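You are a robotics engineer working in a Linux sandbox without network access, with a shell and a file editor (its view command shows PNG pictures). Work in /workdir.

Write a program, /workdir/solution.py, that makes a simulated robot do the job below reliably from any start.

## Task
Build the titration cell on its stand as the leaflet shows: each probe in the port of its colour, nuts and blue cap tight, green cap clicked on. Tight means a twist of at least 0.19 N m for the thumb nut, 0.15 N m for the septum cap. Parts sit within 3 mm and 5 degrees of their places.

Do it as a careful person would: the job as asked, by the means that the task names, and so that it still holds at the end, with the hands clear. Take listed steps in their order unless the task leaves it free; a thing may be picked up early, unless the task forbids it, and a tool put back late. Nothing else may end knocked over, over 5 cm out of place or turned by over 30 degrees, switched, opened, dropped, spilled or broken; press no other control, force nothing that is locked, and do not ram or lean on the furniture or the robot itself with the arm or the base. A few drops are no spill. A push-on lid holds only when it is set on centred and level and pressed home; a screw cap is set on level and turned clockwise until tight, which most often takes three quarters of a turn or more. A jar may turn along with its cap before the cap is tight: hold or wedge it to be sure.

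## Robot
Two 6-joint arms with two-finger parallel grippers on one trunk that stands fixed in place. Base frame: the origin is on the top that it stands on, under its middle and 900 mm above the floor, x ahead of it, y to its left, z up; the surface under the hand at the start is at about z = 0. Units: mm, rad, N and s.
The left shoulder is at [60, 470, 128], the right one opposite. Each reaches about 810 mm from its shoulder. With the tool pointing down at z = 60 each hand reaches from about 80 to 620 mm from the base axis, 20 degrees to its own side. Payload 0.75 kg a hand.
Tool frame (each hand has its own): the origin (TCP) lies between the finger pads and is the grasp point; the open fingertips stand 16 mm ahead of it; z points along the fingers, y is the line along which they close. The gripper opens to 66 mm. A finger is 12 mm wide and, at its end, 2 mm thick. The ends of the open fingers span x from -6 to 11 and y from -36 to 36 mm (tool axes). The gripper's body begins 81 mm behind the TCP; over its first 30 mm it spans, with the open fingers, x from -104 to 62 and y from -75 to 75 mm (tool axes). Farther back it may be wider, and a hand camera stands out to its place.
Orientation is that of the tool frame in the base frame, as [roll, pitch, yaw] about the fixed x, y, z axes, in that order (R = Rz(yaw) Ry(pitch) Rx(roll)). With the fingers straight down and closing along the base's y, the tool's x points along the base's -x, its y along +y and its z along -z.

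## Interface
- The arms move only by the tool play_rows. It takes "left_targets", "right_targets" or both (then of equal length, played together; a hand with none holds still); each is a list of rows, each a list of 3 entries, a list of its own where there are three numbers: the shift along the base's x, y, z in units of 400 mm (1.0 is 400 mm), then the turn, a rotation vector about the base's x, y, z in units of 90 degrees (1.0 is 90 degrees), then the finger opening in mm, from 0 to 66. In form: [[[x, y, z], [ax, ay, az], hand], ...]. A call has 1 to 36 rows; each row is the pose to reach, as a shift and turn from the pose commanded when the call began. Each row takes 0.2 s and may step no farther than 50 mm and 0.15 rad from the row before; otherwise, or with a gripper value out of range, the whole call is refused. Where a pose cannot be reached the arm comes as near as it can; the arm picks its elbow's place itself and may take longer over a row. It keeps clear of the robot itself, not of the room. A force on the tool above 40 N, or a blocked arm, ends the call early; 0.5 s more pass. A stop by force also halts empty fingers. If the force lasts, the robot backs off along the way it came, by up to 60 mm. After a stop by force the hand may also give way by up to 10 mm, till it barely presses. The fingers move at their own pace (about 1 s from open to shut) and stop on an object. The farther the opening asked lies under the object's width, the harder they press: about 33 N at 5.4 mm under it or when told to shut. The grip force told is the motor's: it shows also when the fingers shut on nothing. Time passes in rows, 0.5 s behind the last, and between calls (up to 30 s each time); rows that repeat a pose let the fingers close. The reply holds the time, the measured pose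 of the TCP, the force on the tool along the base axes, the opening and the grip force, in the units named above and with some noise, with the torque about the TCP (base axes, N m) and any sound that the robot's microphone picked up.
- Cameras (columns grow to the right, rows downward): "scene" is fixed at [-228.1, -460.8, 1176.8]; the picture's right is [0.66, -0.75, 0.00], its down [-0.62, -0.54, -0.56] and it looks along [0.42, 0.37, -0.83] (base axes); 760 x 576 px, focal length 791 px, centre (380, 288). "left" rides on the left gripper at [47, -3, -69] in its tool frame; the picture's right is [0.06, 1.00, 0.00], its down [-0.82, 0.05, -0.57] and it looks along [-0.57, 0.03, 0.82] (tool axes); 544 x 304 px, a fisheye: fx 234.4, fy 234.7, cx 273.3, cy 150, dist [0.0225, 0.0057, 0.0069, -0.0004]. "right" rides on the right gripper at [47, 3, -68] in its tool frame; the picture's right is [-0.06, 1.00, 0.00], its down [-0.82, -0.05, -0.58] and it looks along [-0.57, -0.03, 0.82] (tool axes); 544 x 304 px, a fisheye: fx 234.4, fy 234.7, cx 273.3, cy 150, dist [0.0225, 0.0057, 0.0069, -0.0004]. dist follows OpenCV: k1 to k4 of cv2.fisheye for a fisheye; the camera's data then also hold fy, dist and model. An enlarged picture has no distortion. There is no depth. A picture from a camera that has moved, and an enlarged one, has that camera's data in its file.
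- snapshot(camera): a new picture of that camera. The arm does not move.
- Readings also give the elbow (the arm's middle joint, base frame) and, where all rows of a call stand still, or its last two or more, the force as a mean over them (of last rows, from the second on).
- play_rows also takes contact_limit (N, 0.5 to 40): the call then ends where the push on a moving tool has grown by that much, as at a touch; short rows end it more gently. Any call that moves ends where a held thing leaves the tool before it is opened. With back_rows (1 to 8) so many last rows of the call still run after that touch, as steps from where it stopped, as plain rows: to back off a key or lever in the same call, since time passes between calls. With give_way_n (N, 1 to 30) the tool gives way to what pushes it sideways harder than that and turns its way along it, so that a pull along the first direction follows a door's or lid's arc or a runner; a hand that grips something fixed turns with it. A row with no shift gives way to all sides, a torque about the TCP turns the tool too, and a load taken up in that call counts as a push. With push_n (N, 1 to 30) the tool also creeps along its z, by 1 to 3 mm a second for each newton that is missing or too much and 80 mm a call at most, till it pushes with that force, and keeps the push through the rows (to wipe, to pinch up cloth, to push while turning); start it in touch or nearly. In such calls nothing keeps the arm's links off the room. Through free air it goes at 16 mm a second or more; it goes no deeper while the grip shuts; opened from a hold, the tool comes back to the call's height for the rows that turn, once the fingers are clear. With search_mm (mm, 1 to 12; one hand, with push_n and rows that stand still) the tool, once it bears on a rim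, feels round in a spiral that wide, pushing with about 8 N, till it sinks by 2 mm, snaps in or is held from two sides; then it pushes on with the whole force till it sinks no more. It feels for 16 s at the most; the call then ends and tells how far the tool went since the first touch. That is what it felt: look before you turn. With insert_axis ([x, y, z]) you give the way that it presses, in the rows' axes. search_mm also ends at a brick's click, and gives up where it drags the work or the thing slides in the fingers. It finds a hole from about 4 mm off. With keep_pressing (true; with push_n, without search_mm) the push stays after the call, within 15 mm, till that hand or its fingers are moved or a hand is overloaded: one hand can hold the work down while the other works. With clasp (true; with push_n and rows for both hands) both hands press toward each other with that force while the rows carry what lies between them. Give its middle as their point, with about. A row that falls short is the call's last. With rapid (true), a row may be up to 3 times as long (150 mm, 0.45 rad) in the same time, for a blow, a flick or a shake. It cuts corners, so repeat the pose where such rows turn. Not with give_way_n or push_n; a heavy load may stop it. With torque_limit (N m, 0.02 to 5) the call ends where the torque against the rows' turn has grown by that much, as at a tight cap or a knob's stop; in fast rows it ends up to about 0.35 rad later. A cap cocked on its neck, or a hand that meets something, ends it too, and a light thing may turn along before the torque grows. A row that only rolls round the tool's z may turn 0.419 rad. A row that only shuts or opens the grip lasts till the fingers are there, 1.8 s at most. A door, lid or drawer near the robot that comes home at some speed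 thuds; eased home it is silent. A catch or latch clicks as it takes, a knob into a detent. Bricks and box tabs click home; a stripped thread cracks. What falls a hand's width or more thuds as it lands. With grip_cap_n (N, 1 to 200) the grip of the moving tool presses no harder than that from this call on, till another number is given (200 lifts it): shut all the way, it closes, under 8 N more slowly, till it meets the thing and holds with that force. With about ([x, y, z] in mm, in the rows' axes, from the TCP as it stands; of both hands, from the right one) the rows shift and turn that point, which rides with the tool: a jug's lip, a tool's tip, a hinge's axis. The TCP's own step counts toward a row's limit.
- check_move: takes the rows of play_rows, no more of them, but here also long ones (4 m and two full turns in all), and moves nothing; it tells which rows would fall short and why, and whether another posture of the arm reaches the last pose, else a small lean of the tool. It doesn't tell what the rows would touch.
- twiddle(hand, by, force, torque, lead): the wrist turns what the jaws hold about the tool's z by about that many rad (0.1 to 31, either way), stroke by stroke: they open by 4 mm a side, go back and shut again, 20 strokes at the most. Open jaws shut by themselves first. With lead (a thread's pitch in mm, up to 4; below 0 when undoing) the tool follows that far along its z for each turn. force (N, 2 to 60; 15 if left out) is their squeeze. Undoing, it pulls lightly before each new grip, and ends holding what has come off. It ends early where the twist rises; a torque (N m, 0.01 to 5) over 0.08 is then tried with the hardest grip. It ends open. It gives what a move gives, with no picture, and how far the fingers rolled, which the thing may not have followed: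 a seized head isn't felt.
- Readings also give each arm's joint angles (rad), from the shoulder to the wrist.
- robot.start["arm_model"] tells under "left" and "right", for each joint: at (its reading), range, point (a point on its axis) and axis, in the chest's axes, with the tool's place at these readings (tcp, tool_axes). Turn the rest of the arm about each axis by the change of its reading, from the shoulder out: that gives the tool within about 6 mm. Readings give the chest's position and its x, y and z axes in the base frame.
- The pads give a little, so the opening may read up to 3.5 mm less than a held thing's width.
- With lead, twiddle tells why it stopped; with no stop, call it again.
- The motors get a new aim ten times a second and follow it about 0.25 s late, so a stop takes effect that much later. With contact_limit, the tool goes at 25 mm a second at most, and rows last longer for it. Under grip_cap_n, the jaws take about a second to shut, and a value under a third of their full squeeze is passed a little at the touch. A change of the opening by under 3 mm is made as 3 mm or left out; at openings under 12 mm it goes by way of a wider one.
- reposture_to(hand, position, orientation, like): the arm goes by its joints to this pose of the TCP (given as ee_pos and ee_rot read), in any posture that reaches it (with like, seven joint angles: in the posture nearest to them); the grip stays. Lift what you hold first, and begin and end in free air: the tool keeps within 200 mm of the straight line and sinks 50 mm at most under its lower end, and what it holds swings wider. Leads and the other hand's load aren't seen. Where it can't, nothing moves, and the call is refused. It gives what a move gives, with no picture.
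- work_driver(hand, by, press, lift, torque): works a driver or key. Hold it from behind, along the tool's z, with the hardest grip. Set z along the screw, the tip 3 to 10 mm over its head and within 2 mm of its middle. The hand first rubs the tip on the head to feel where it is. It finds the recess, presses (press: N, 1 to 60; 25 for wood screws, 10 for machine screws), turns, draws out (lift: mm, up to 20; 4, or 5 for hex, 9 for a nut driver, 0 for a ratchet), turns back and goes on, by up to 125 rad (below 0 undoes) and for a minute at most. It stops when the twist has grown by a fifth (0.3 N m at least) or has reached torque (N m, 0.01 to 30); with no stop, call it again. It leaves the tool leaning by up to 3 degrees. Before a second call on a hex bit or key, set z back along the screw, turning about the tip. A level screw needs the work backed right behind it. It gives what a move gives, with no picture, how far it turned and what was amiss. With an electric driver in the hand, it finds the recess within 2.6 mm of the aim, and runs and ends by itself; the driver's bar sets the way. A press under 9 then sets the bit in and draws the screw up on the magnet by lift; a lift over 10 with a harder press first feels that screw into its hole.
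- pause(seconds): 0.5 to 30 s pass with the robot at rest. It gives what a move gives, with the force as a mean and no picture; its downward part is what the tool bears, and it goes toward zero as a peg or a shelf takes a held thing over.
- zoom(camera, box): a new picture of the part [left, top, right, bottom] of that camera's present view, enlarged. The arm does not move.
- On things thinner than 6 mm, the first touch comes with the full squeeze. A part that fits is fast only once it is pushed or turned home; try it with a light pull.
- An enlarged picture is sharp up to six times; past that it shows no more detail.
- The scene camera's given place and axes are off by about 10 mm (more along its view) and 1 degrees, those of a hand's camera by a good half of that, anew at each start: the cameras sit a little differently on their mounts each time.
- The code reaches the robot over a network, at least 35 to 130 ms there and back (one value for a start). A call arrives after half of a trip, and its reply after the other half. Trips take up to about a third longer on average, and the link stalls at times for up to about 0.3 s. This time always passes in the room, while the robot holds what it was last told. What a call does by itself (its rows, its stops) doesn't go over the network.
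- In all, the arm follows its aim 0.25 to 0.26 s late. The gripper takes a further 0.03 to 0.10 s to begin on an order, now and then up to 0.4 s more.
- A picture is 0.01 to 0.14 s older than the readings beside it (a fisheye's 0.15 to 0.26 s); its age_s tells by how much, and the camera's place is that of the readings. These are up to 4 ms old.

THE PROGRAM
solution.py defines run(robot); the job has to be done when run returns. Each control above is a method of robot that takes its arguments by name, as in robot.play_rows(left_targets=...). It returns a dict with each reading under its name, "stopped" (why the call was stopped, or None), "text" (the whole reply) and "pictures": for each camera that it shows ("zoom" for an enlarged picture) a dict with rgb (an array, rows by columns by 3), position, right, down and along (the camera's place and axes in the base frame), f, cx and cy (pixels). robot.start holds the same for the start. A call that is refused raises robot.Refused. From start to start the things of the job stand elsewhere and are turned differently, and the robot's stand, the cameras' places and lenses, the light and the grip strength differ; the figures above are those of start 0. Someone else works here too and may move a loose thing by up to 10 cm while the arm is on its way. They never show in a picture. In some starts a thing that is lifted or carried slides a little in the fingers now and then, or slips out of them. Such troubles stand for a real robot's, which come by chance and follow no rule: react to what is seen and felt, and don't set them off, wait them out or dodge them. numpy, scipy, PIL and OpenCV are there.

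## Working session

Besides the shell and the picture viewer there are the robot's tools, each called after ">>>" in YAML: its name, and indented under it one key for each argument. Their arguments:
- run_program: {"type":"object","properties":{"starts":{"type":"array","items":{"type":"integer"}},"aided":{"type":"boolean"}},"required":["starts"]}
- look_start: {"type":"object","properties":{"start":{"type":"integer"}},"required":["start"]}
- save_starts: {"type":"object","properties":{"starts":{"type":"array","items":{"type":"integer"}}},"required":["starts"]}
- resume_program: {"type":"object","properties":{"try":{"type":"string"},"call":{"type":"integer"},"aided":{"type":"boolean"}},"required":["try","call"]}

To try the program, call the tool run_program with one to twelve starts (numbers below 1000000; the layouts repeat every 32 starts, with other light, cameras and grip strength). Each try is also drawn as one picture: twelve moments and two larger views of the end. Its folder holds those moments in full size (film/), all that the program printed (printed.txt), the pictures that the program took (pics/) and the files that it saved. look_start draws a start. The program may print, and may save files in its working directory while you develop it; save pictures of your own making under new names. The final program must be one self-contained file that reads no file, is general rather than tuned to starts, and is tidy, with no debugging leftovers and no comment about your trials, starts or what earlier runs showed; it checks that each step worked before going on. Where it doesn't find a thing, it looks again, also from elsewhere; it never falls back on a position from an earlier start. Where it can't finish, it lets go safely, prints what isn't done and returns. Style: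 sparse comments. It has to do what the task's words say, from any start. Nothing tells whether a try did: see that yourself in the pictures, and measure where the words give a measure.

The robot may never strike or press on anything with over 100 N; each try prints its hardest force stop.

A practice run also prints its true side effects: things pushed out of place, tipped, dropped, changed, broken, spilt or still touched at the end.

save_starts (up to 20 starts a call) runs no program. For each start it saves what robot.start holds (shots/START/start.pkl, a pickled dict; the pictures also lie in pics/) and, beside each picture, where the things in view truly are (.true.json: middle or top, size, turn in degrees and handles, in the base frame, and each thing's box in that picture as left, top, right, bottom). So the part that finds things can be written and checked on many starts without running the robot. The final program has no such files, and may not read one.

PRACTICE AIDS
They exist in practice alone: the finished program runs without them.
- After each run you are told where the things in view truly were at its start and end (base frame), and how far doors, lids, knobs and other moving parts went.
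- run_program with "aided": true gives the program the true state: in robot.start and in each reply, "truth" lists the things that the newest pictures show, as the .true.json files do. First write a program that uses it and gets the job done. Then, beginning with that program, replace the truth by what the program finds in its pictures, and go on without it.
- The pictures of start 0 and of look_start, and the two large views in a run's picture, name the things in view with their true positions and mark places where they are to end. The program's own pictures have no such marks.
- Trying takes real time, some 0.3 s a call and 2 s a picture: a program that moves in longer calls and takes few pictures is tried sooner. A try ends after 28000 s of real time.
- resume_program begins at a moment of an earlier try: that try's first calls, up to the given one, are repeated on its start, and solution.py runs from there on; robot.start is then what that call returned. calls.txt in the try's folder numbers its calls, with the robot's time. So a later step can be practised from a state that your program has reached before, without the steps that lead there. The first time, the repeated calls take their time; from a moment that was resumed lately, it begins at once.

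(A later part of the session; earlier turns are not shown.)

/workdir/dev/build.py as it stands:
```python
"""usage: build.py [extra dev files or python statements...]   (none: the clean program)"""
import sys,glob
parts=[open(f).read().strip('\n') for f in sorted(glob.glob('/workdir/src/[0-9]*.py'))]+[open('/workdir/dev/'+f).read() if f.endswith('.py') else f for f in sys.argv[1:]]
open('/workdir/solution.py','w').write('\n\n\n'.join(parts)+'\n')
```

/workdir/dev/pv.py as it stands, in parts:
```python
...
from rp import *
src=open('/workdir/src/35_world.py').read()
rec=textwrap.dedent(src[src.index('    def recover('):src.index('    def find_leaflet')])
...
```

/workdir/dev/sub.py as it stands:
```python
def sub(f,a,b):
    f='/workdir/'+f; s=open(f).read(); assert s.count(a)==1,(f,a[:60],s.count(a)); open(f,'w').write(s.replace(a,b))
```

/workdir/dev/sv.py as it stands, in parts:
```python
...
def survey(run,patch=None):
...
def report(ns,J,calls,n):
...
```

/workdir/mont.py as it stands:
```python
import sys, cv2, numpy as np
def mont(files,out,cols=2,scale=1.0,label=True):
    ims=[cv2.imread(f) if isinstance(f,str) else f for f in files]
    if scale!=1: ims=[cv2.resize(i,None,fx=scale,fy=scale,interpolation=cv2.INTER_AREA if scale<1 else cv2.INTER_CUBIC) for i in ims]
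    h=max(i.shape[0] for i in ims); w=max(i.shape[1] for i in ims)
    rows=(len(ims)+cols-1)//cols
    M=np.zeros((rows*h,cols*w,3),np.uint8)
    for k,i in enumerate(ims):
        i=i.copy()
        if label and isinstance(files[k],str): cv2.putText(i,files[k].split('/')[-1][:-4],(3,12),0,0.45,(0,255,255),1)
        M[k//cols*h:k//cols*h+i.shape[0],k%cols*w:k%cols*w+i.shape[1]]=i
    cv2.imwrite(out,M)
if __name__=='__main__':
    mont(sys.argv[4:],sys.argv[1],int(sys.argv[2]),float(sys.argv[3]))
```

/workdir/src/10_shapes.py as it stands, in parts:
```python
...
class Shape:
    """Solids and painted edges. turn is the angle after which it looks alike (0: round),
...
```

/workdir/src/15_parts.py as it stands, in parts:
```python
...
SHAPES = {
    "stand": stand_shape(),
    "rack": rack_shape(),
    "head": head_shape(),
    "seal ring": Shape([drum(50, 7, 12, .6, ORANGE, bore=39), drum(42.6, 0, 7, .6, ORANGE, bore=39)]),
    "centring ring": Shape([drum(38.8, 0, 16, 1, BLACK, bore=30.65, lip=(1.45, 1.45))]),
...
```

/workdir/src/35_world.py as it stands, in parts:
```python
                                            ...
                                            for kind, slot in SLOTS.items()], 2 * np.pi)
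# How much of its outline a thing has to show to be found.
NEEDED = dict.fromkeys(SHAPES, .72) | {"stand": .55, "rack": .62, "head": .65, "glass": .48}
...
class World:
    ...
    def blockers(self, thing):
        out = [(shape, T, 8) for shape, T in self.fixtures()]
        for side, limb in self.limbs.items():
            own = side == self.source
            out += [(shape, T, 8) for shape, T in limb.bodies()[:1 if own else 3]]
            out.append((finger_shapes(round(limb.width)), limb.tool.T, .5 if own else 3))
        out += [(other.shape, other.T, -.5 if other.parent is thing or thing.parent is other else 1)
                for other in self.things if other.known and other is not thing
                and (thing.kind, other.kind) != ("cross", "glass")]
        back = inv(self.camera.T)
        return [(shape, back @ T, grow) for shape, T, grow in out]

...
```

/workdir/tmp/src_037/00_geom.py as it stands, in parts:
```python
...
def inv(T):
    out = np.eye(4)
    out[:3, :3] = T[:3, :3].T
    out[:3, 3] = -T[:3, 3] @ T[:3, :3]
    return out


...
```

```bash
cd /workdir/dev; python - <<'E'
from sub import sub
sub('src/35_world.py','''# How much of its outline''','''# The rack's flat mat hides nothing.
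OCCLUDERS = SHAPES | {"rack": Shape(SHAPES["rack"].solids[1:])}
# How much of its outline''')
sub('src/35_world.py','''        out += [(other.shape, other.T, -.5 if other.parent''','''        out += [(OCCLUDERS[other.kind], other.T, -.5 if other.parent''')
E
grep -n "blockers" ../dev/log.py | head; (python sv.py 036_start35 037_start77 037_start76 > ../tmp/a.txt 2>&1 &) ; python sv.py 037_start82 036_start19 036_start37; sleep 10; cat ../tmp/a.txt; cat ../src/10_shapes.py
```

```text
037_start82 40 leaflet [512.  85. -87.  78.] false [] ins 41 sur 6 last 21
036_start19 38 leaflet [ 549. -156.  -87.   83.] false [] ins 44 sur 7 last 19
036_start37 40 leaflet [585. 142. -99.  87.] false [] ins 54 sur 9 last 23
036_start35 40 leaflet [283. -55.  96.  84.] false [] ins 54 sur 14 last 8
037_start77 42 credit1:septum credit1:cross leaflet [532. 214. -90.  86.] false [] ins 44 sur 4 last 40
# ---------------------------------------------------------------- shapes

def tint(r, g, b, enough):
    """Colour step from outside to inside of an edge, scaled so that 1 is a clear edge."""
    return np.array([r, g, b]) / enough


RED, ORANGE = tint(1, -.5, -.5, .09), tint(1, -.2, -.8, .09)
YELLOW, GREEN = tint(.55, .45, -1, .09), tint(-.8, 1, -.2, .06)
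BLUE, BEIGE = tint(-.7, -.3, 1, .07), tint(.55, .45, -1, .016)
BLACK, GREY = tint(-1, -1, -1, .27), tint(-1, -1, -1, .15)
STEEL, SLATE = tint(-1, -.9, -.5, .1), tint(-1, -.8, .6, .06)
WHITE, GLASS = tint(1, 1, 1, .07), tint(-1, .85, 0, .02)
SOOT = tint(-.4, -1, -1.6, .2)


def circle(radius, z, at=(0, 0), n=48):
    a = np.arange(n) * 2 * np.pi / n
    return np.c_[at[0] + radius * np.cos(a), at[1] + radius * np.sin(a), np.full(n, float(z))]


def rim(radius, z, colour, at=(0, 0), out=(1, 0), faces=((0, 1), (0, -1))):
    """Edge samples of a circle, by default a painted one. Directions are (outward, upward)."""
    n = int(np.clip(radius * 3, 16, 96))
    radial = circle(1, 0, n=n)
    out, n1, n2 = (unit(radial * r + EZ * up) for r, up in (out, *faces))
    return np.stack([circle(radius, z, at, n), cross(EZ, radial) * 8 * radius / n, out, n1, n2,
                     np.tile(colour, (n, 1))], 1)


class Solid:
    """A convex body, perhaps with a bore. Each edge sample holds its point, its stretch of
    the edge, the outward direction, the normals of its two faces and its colour step."""

    def __init__(self, corners, colour=None, rough=None, bore=0, lip=(0, 0), at=(0, 0)):
        self.corners = np.array(corners if rough is None else rough, float)
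        self.colour, self.bore, self.at = colour, bore, np.array(at)
        self.hull = ConvexHull(self.corners)
        self.planes = np.unique(self.hull.equations.round(5), axis=0)
        self.low, self.high = self.corners.min(0), self.corners.max(0)
        self.middle = (self.low + self.high) / 2
        self.radius = norm(self.corners - self.middle, axis=1).max()
        self.edges = np.zeros((0, 6, 3))
        if colour is not None:
            self.edges = np.concatenate([self.sample_edges(ConvexHull(corners)), *self.lips(lip)])

    def sample_edges(self, hull):
        face = np.repeat(np.arange(len(hull.simplices)), 3)
        side = np.tile(np.arange(3), len(hull.simplices))
        other = hull.neighbors[face, side]
        n1, n2 = hull.equations[face, :3], hull.equations[other, :3]
        a, b = (hull.points[hull.simplices[face, (side + k) % 3]] for k in (1, 2))
        rows = np.flatnonzero((face < other) & (dot(n1, n2) < 1 - 1e-6))
        count = np.ceil(norm(b - a, axis=1)[rows] / np.clip(self.radius / 16, 1.2, 12))
        share = np.concatenate([(np.arange(c) + .5) / c for c in count])[:, None]
        i = np.repeat(rows, count.astype(int))
        stretch = (b - a)[i] / np.repeat(count, count.astype(int))[:, None]
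        return np.stack([a[i] + share * (b - a)[i], stretch, unit(n1 + n2)[i],
                         n1[i], n2[i], np.tile(self.colour, (len(i), 1))], 1)

    def lips(self, bevels):
        """The edges of the bore's bevels at its lower and upper end."""
        return [rim(self.bore + wider, z, self.colour, self.at, np.add(*faces), faces)
                for end, up, bevel in zip((self.low[2], self.high[2]), (-1, 1), bevels) if self.bore
                for wider, z, *faces in ((0, end - up * bevel, (-1, 0), (-1, up)),
                                         (bevel, end, (-1, up), (0, up)))]

    def hides(self, points, eye, grow, behind=False):
        """Which lines from the points to the eye pass through the body."""
        ray = eye - points
        depth = points @ self.planes[:, :3].T + self.planes[:, 3] - grow
        rate = ray @ self.planes[:, :3].T
        t = -depth / np.where(abs(rate) < 1e-9, 1e-9, rate)
        enter = np.maximum(np.where(rate < 0, t, -9).max(1), np.where(behind, -9, 0))
        leave = np.minimum(np.where(rate >= 0, t, 9).min(1), 1)
        hit = enter < leave
        if self.bore:
            ends = [norm(points[:, :2] + ray[:, :2] * t[:, None] - self.at, axis=1)
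                    for t in (enter, leave)]
            hit &= np.maximum(*ends) > self.bore - grow + (grow < 0) * .6
        return hit

    def distance(self, points):
        """How far the points lie outside the body (at least), below zero inside it."""
        out = (points @ self.planes[:, :3].T + self.planes[:, 3]).max(1)
        return np.maximum(out, self.bore - norm(points[:, :2] - self.at, axis=1)) if self.bore else out

    def surface(self, step):
        out = []
        for a, b, c in self.corners[self.hull.simplices]:
            n = int(max(norm(a - b), norm(b - c), norm(c - a)) / step * 1.5) + 1
            i, j = np.nonzero(np.add.outer(np.arange(n + 1), np.arange(n + 1)) <= n)
            out.append(a + np.outer(i / n, b - a) + np.outer(j / n, c - a))
        out = np.vstack([self.corners, *out])
        if self.bore:
            out = out[norm(out[:, :2] - self.at, axis=1) > self.bore]
        return out[np.unique((out / step).round(), axis=0, return_index=True)[1]]


def lathe(profile, colour=None, at=(0, 0), **more):
    fine, rough = (np.vstack([circle(r, z, at, n) for r, z in profile])
                   for n in (48, 24 if profile[0][0] > 20 else 12))
    return Solid(fine, colour, rough, at=at, **more)


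def drum(radius, z0, z1, bevel, colour=None, **more):
    return lathe([(radius - bevel, z0), (radius, z0 + bevel), (radius, z1 - bevel),
                  (radius - bevel, z1)], colour, **more)


def block(xs, ys, zs, colour=None, bevel=0.0, place=np.eye(4)):
    corners = np.array(list(product(xs, ys, zs)), float)
    inward = np.sign(corners.mean(0) - corners) * bevel
    return Solid(carry(place, np.vstack([corners + inward * (1 - e) for e in np.eye(3)])), colour)


class Shape:
    """Solids and painted edges. turn is the angle after which it looks alike (0: round),
    and reverse is what an edge counts that shows the opposite colour step."""

    def __init__(self, solids, marks=(), turn=0.0, trim=None, reverse=-1.0):
        self.solids, self.turn, self.reverse = solids, turn, reverse
        self.edges = np.concatenate([s.edges for s in solids] + list(marks))
        if trim:
            self.edges = self.edges[trim(self.edges[:, 0])]
        self.corners = np.vstack([s.corners for s in solids])
        self.middle = (self.corners.min(0) + self.corners.max(0)) / 2
        self.radius = norm(self.corners - self.middle, axis=1).max()
        self.width, self.height = 2 * self.corners[:, 0].max(), self.corners[:, 2].max()

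    @cache
    def surface(self, step):
        return np.vstack([solid.surface(step) for solid in self.solids])

    def distance(self, points):
        return np.min([solid.distance(points) for solid in self.solids], axis=0)

    def outline(self, eye, most):
        """Visible edge points, the normals of their planes of sight, their colour steps."""
        point, along, out, n1, n2, colour = self.edges.transpose(1, 0, 2)
        sight = unit(eye - point)
        keep = np.flatnonzero(dot(n1, sight) * dot(n2, sight) < 0)
        length = np.cumsum(norm(cross(along[keep], sight[keep]), axis=1))
        keep = keep[np.unique(np.searchsorted(length, np.linspace(0, length[-1:].sum(), most)[1:-1]))] \
            if len(keep) else keep
        for solid in self.solids:
            alike = (colour[keep] == solid.colour).all(1) & (dot(n1[keep], n2[keep]) > -.99)
            keep = keep[~solid.hides(point[keep], eye, -.35, alike)]
        normal = unit(cross(along[keep], sight[keep]))
        return point[keep], normal * np.sign(dot(normal, out[keep]))[:, None], colour[keep]
```

```bash
cd /workdir/dev; (python s4.py 037_start77 septum s77a > ../tmp/a.txt 2>&1 &) ; python s4.py 037_start77 cross s77b; sleep 5; cat ../tmp/a.txt; cd ..; python mont.py tmp/m.png 1 1 tmp/s77a.png tmp/s77b.png; cat tmp/a.txt | tail -1
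```

```text
[414.  26.   8.]
7 False score 0.00 shown 0.08 [368. 228.] True px 10.8
8 False score 0.00 shown 0.07 [558. 394.] True px 21.6
9 False score 0.00 shown 0.00 [ 78. 194.] True px 21.6
10 False score 0.00 shown 0.00 [616.  54.] True px 21.6
11 False score 0.00 shown 0.00 [ 156. -122.] False px 21.6
13 False score 0.00 shown 0.00 [ 68. 404.] True px 10.1
15 False score 0.00 shown 0.00 [-345. -150.] False px 31.3
17 False score 0.58 shown 0.58 [ 34. 169.] True px 18.1
19 True score 0.62 shown 0.85 [184. 185.] True px 15.9
(42, 'UNKNOWN:septum credit1:cross leaflet [500. 240. -90.  85.]')
[483.  87.   7.]
7 False score 1.00 shown 0.76 [321. 215.] True px 6.2
8 False score 0.94 shown 0.86 [465. 369.] True px 12.4
9 False score 0.00 shown 0.00 [-16. 169.] False px 12.4
10 False score 1.00 shown 0.98 [522.  29.] True px 12.4
11 False score 0.00 shown 0.00 [  62. -147.] False px 12.4
13 False score 0.00 shown 0.00 [118. 417.] True px 5.6
15 False score 0.00 shown 0.00 [-107.   26.] False px 13.3
17 False score 1.00 shown 0.39 [ 76. 261.] True px 8.8
19 False score 1.00 shown 0.43 [256. 201.] True px 8.7
21 False score 0.97 shown 0.25 [513. 177.] True px 9.7
23 False score 0.00 shown 0.00 [576.  66.] False px 12.1
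27 False score 0.00 shown 0.00 [495. 457.] True px 5.3
29 False score 0.00 shown 0.00 [858.  19.] False px 13.3
31 False score 0.00 shown 0.00 [607. 169.] False px 10.0
33 False score 1.00 shown 0.57 [365. 263.] True px 6.9
35 False score 0.99 shown 0.63 [136. 288.] True px 6.8
37 False score 0.00 shown 0.00 [-71. 221.] False px 9.5
40 False score 1.00 shown 0.64 [311. 222.] True px 6.2
(42, 'UNKNOWN:septum credit1:cross leaflet [500. 240. -90.  85.]')
(42, 'UNKNOWN:septum credit1:cross leaflet [500. 240. -90.  85.]')
```

```bash
cd /workdir/dev; (python s5.py 037_start77 septum 10 > ../tmp/a.txt 2>&1 &) ; python s5.py 037_start77 septum 33; cat ../tmp/a.txt
```

```text
[483.  87.   7.]
[488.  80.   0.] True 0.61 0.0 score 1.00 shown 0.30 sur 0.9 [-0.01 -0.   -0.    2.55  4.37 -3.85]
[387. -13.   0.] True 0.0 2.0 score 0.00 shown 0.00 sur 0.0 [0. 0. 0. 0. 0. 0.]
[387. 125.   0.] True 0.0 0.0 score 0.00 shown 0.00 sur 0.0 [0. 0. 0. 0. 0. 0.]
[378. -41.   0.] True 0.0 4.0 score 0.00 shown 0.00 sur 0.0 [0. 0. 0. 0. 0. 0.]
[376.  32.   0.] True 0.0 4.0 score 0.00 shown 0.00 sur 0.0 [0. 0. 0. 0. 0. 0.]
[390.  40.   0.] True 0.0 2.0 score 0.00 shown 0.00 sur 0.0 [0. 0. 0. 0. 0. 0.]
[381. 100.   0.] True 0.0 0.0 score 0.00 shown 0.00 sur 0.0 [0. 0. 0. 0. 0. 0.]
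[ 401. -103.    0.] True 0.29 2.0 score 0.01 shown 0.42 sur 0.0 [ 0.  0.  0. -0. -0.  0.]
[387. -80.   0.] True 0.0 2.0 score 0.00 shown 0.00 sur 0.0 [0. 0. 0. 0. 0. 0.]
[364. -83.   0.] True 0.0 4.0 score 0.00 shown 0.00 sur 0.0 [0. 0. 0. 0. 0. 0.]
[ 378. -122.    0.] False 0.0 4.0 score 0.00 shown 0.00 sur 0.0 [0. 0. 0. 0. 0. 0.]
[('stand', array([261., 200.,  77.])), ('rack', array([293., -49.,  37.])), ('head', array([422., 524.,  16.])), ('seal ring', array([242., 520.,   6.])), ('centring ring', array([437., 341.,   8.])), ('glass', array([280., 370.,  41.])), ('blue cap', array([480., 209.,  11.])), ('green cap', array([131., -81.,   9.])), ('nut', array([120.,  82.,   8.])), ('nut', array([ 165., -183.,    9.])), ('nut', array([492., 147.,   8.])), ('cross', array([418.,  19.,   8.])), ('drain tube', array([373.,  25.,  63.])), ('dosing tip', array([372., -75.,  63.])), ('electrode', array([ 372., -125.,   67.])), ('drying tube', array([373., -26., 101.]))]
[483.  87.   7.]
[437. 520.   0.] False 0.0 0.0 score 0.00 shown 0.00 sur 0.0 [0. 0. 0. 0. 0. 0.]
[448. 563.   0.] False 0.0 0.0 score 0.00 shown 0.00 sur 0.0 [0. 0. 0. 0. 0. 0.]
[485. 108.   0.] True 0.75 0.0 score 0.00 shown 0.00 sur 0.0 [  0.01   0.     0.    13.61  -6.18 -25.21]
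[409. -30.   0.] True 0.0 2.0 score 0.00 shown 0.00 sur 0.0 [0. 0. 0. 0. 0. 0.]
[420.  21.   0.] True 0.0 2.0 score 0.00 shown 0.09 sur 0.0 [0. 0. 0. 0. 0. 0.]
[406.  29.   0.] True 0.0 2.0 score 0.00 shown 0.00 sur 0.0 [0. 0. 0. 0. 0. 0.]
[409. -80.   0.] True 0.0 2.0 score 0.00 shown 0.00 sur 0.0 [0. 0. 0. 0. 0. 0.]
[176. 540.   0.] True 0.0 0.0 score 0.00 shown 0.00 sur 0.0 [0. 0. 0. 0. 0. 0.]
[409. -80.   0.] True 0.0 2.0 score 0.00 shown 0.00 sur 0.0 [0. 0. 0. 0. 0. 0.]
[594. 285.   0.] False 0.0 0.0 score 0.00 shown 0.00 sur 0.0 [0. 0. 0. 0. 0. 0.]
[260. 568.   0.] True 0.0 0.0 score 0.00 shown 0.00 sur 0.0 [0. 0. 0. 0. 0. 0.]
[157. 548.   0.] True 0.0 0.0 score 0.00 shown 0.00 sur 0.0 [0. 0. 0. 0. 0. 0.]
[143. 554.   0.] False 0.0 0.0 score 0.00 shown 0.00 sur 0.0 [0. 0. 0. 0. 0. 0.]
[134. 560.   0.] False 0.0 0.0 score 0.00 shown 0.00 sur 0.0 [0. 0. 0. 0. 0. 0.]
[221. 492.   0.] True 0.0 0.0 score 0.00 shown 0.00 sur 0.0 [0. 0. 0. 0. 0. 0.]
[('stand', array([255., 219.,  76.])), ('rack', array([293., -29.,  37.])), ('head', array([407., 549.,  16.])), ('centring ring', array([426., 365.,   8.])), ('glass', array([269., 391.,  41.])), ('blue cap', array([473., 235.,  11.])), ('green cap', array([133., -64.,   9.])), ('nut', array([117.,  97.,   8.])), ('nut', array([ 169., -165.,   10.])), ('nut', array([487., 173.,   8.])), ('drain tube', array([372.,  48.,  63.])), ('dosing tip', array([374., -53.,  63.])), ('electrode', array([ 375., -103.,   67.])), ('drying tube', array([373.,  -3., 101.]))]
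```

View /workdir/tmp/m.png

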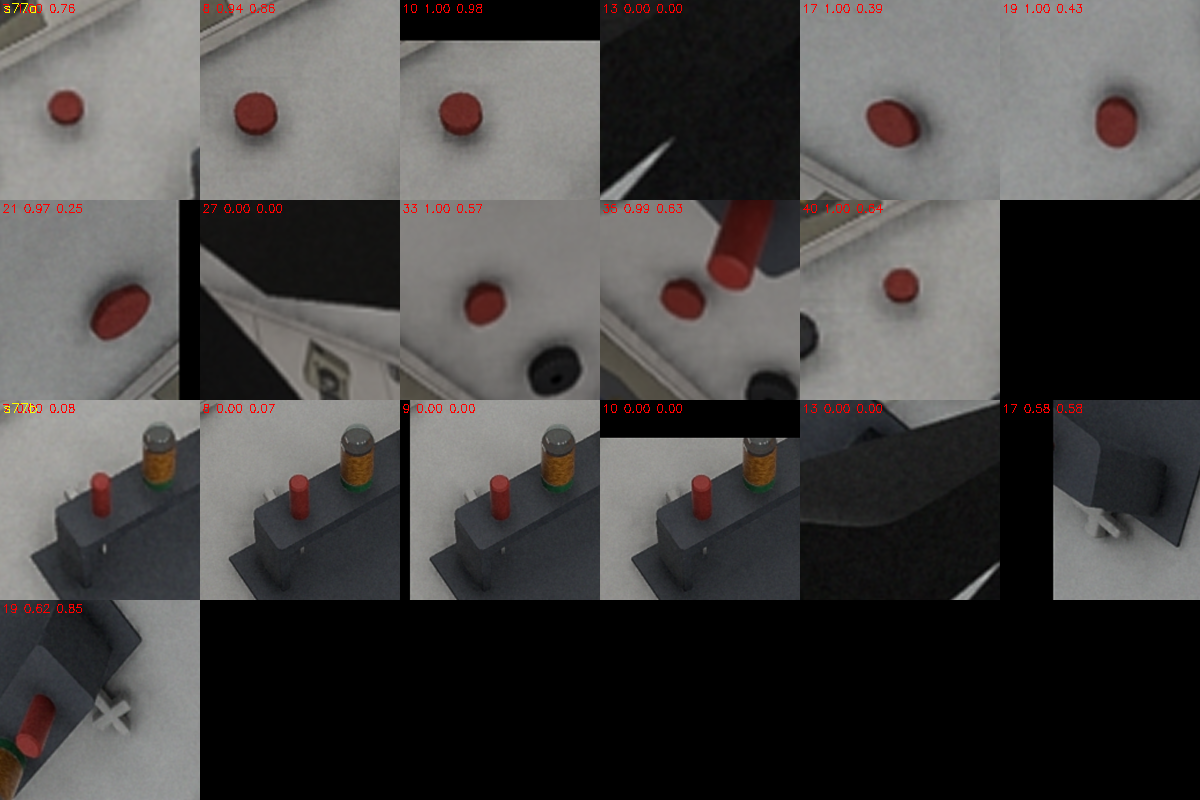

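```bash
cd /workdir/dev; cat > s6.py <<'E'
from sv import *
import time
for run in sys.argv[1:]:
    out=[];found=[]
    def patch(ns):
        W=ns['World']; fl=W.find_leaflet; old=W.discover
        def f(s):
            b=s.leaflet; fl(s)
            if s.leaflet is not b: out.append((ns['D'].n,s.leaflet.copy(),s.leaflet_score))
        W.find_leaflet=f
        def d(self,th,*a):
            r=old(self,th,*a)
            if r and ns['D'].n>7: found.append((ns['D'].n,th.kind))
            return r
        W.discover=d
    t=time.time(); ns,J,calls,n=survey(run,patch)
    U=[u for c in calls[:60] for u in (c[2].get('truth') or []) if u['name'] not in ns['NAMES']]
    print(run,{u['name']:(u.get('centre'),u.get('yaw',u.get('turn'))) for u in U}, round(time.time()-t))
    L=out[-1][1]
    print('  ',[(n,*(np.linalg.inv(L)@T)[:2,3].round().astype(int).tolist(),round(float(ns['yaw_of'](T))*57.3),round(float(s),2)) for n,T,s in out])
    print('  ',report(ns,J,calls,n),found,flush=True)
E
(python s6.py 037_start77 037_start64 037_start70 > ../tmp/a.txt 2>&1 &) ; python s6.py 037_start76 037_start82 037_start67; sleep 15; cat ../tmp/a.txt
```

```text
037_start76 {} 38
   [(18, 5, 8, -84, 0.59), (32, 0, 0, -87, 0.61)]
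   (39, 'leaflet [562.  53. -87.  58.]') [(14, 'head'), (18, 'rack'), (18, 'green cap'), (18, 'nut'), (20, 'nut'), (22, 'stand')]
037_start82 {} 39
   [(7, -26, 24, -87, 0.78), (19, 0, 0, -87, 0.78), (40, 0, 0, -87, 0.78)]
   (40, 'leaflet [512.  85. -87.  78.]') [(9, 'septum'), (21, 'nut'), (21, 'nut'), (21, 'cross')]
037_start67 {} 34
   [(7, 11, -5, 93, 0.77), (8, 11, -5, 93, 0.78), (40, 0, 0, 96, 0.76)]
   (40, 'leaflet [282. -46.  96.  76.]') [(8, 'septum'), (10, 'glass')]
037_start77 {} 36
   [(7, -26, -32, -90, 0.85), (40, 0, 0, -90, 0.86)]
   (42, 'credit1:septum credit1:cross leaflet [532. 214. -90.  86.]') [(8, 'blue cap'), (8, 'nut'), (13, 'seal ring'), (19, 'cross'), (40, 'septum')]
037_start64 {} 34
   [(6, 14, -7, -90, 0.81), (39, 0, 0, -93, 0.8)]
   (39, 'leaflet [572. 133. -93.  80.]') []
037_start70 {} 34
   [(6, 17, -24, -96, 0.83), (39, 0, 0, -96, 0.85)]
   (39, 'leaflet [587. 189. -96.  85.]') [(12, 'glass')]
```

```bash
cd /workdir; python dev/build.py log.py; awk 'length>120' src/*.py; cp -r src tmp/src_038; cd dev; time python dry.py 3 100:102 2>&1 | tail -20
```

```text
3 (hea:r0) (sea:r0) (gla:r40) (nut:r12) D-75,-90r33 D-50,-70r24 D-52,-60r24 D-60,-60r24 cen:r12 gla:r0 cro:r13 sea:r0 hea:r0 nut:r12@r nut:r0@r (nut:l0) nut:r0@r (sep:l66*30) sep:r0 blu:r12@r (gre:r0) R-80,-144l0@48 dry:r24 dra:r12 dos:r33 ele:r45 gre:r0 R83,130l0@48 29s
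100 D0,90l24 cen:l12 gla:l0 (cro:r0) cro:l13 sea:l0 hea:l0 nut:l0@l nut:l24@l nut:l33@l (sep:r33) sep:l0 blu:l24@l R-16,64r0@48 dos:l33 dra:l12 dry:l24 ele:l40 gre:l24 R12,-66r0@48 9s
101 cen:l12 gla:l0 (cro:r0) cro:l13 sea:l0 hea:l0 nut:l24@l (nut:r0) nut:l12@l nut:r24@l sep:l0 blu:l33@l dry:l33 dra:l24 dos:l45 ele:r52 gre:l0 7s
real	0m46.082s
user	0m47.328s
sys	0m0.072s
```

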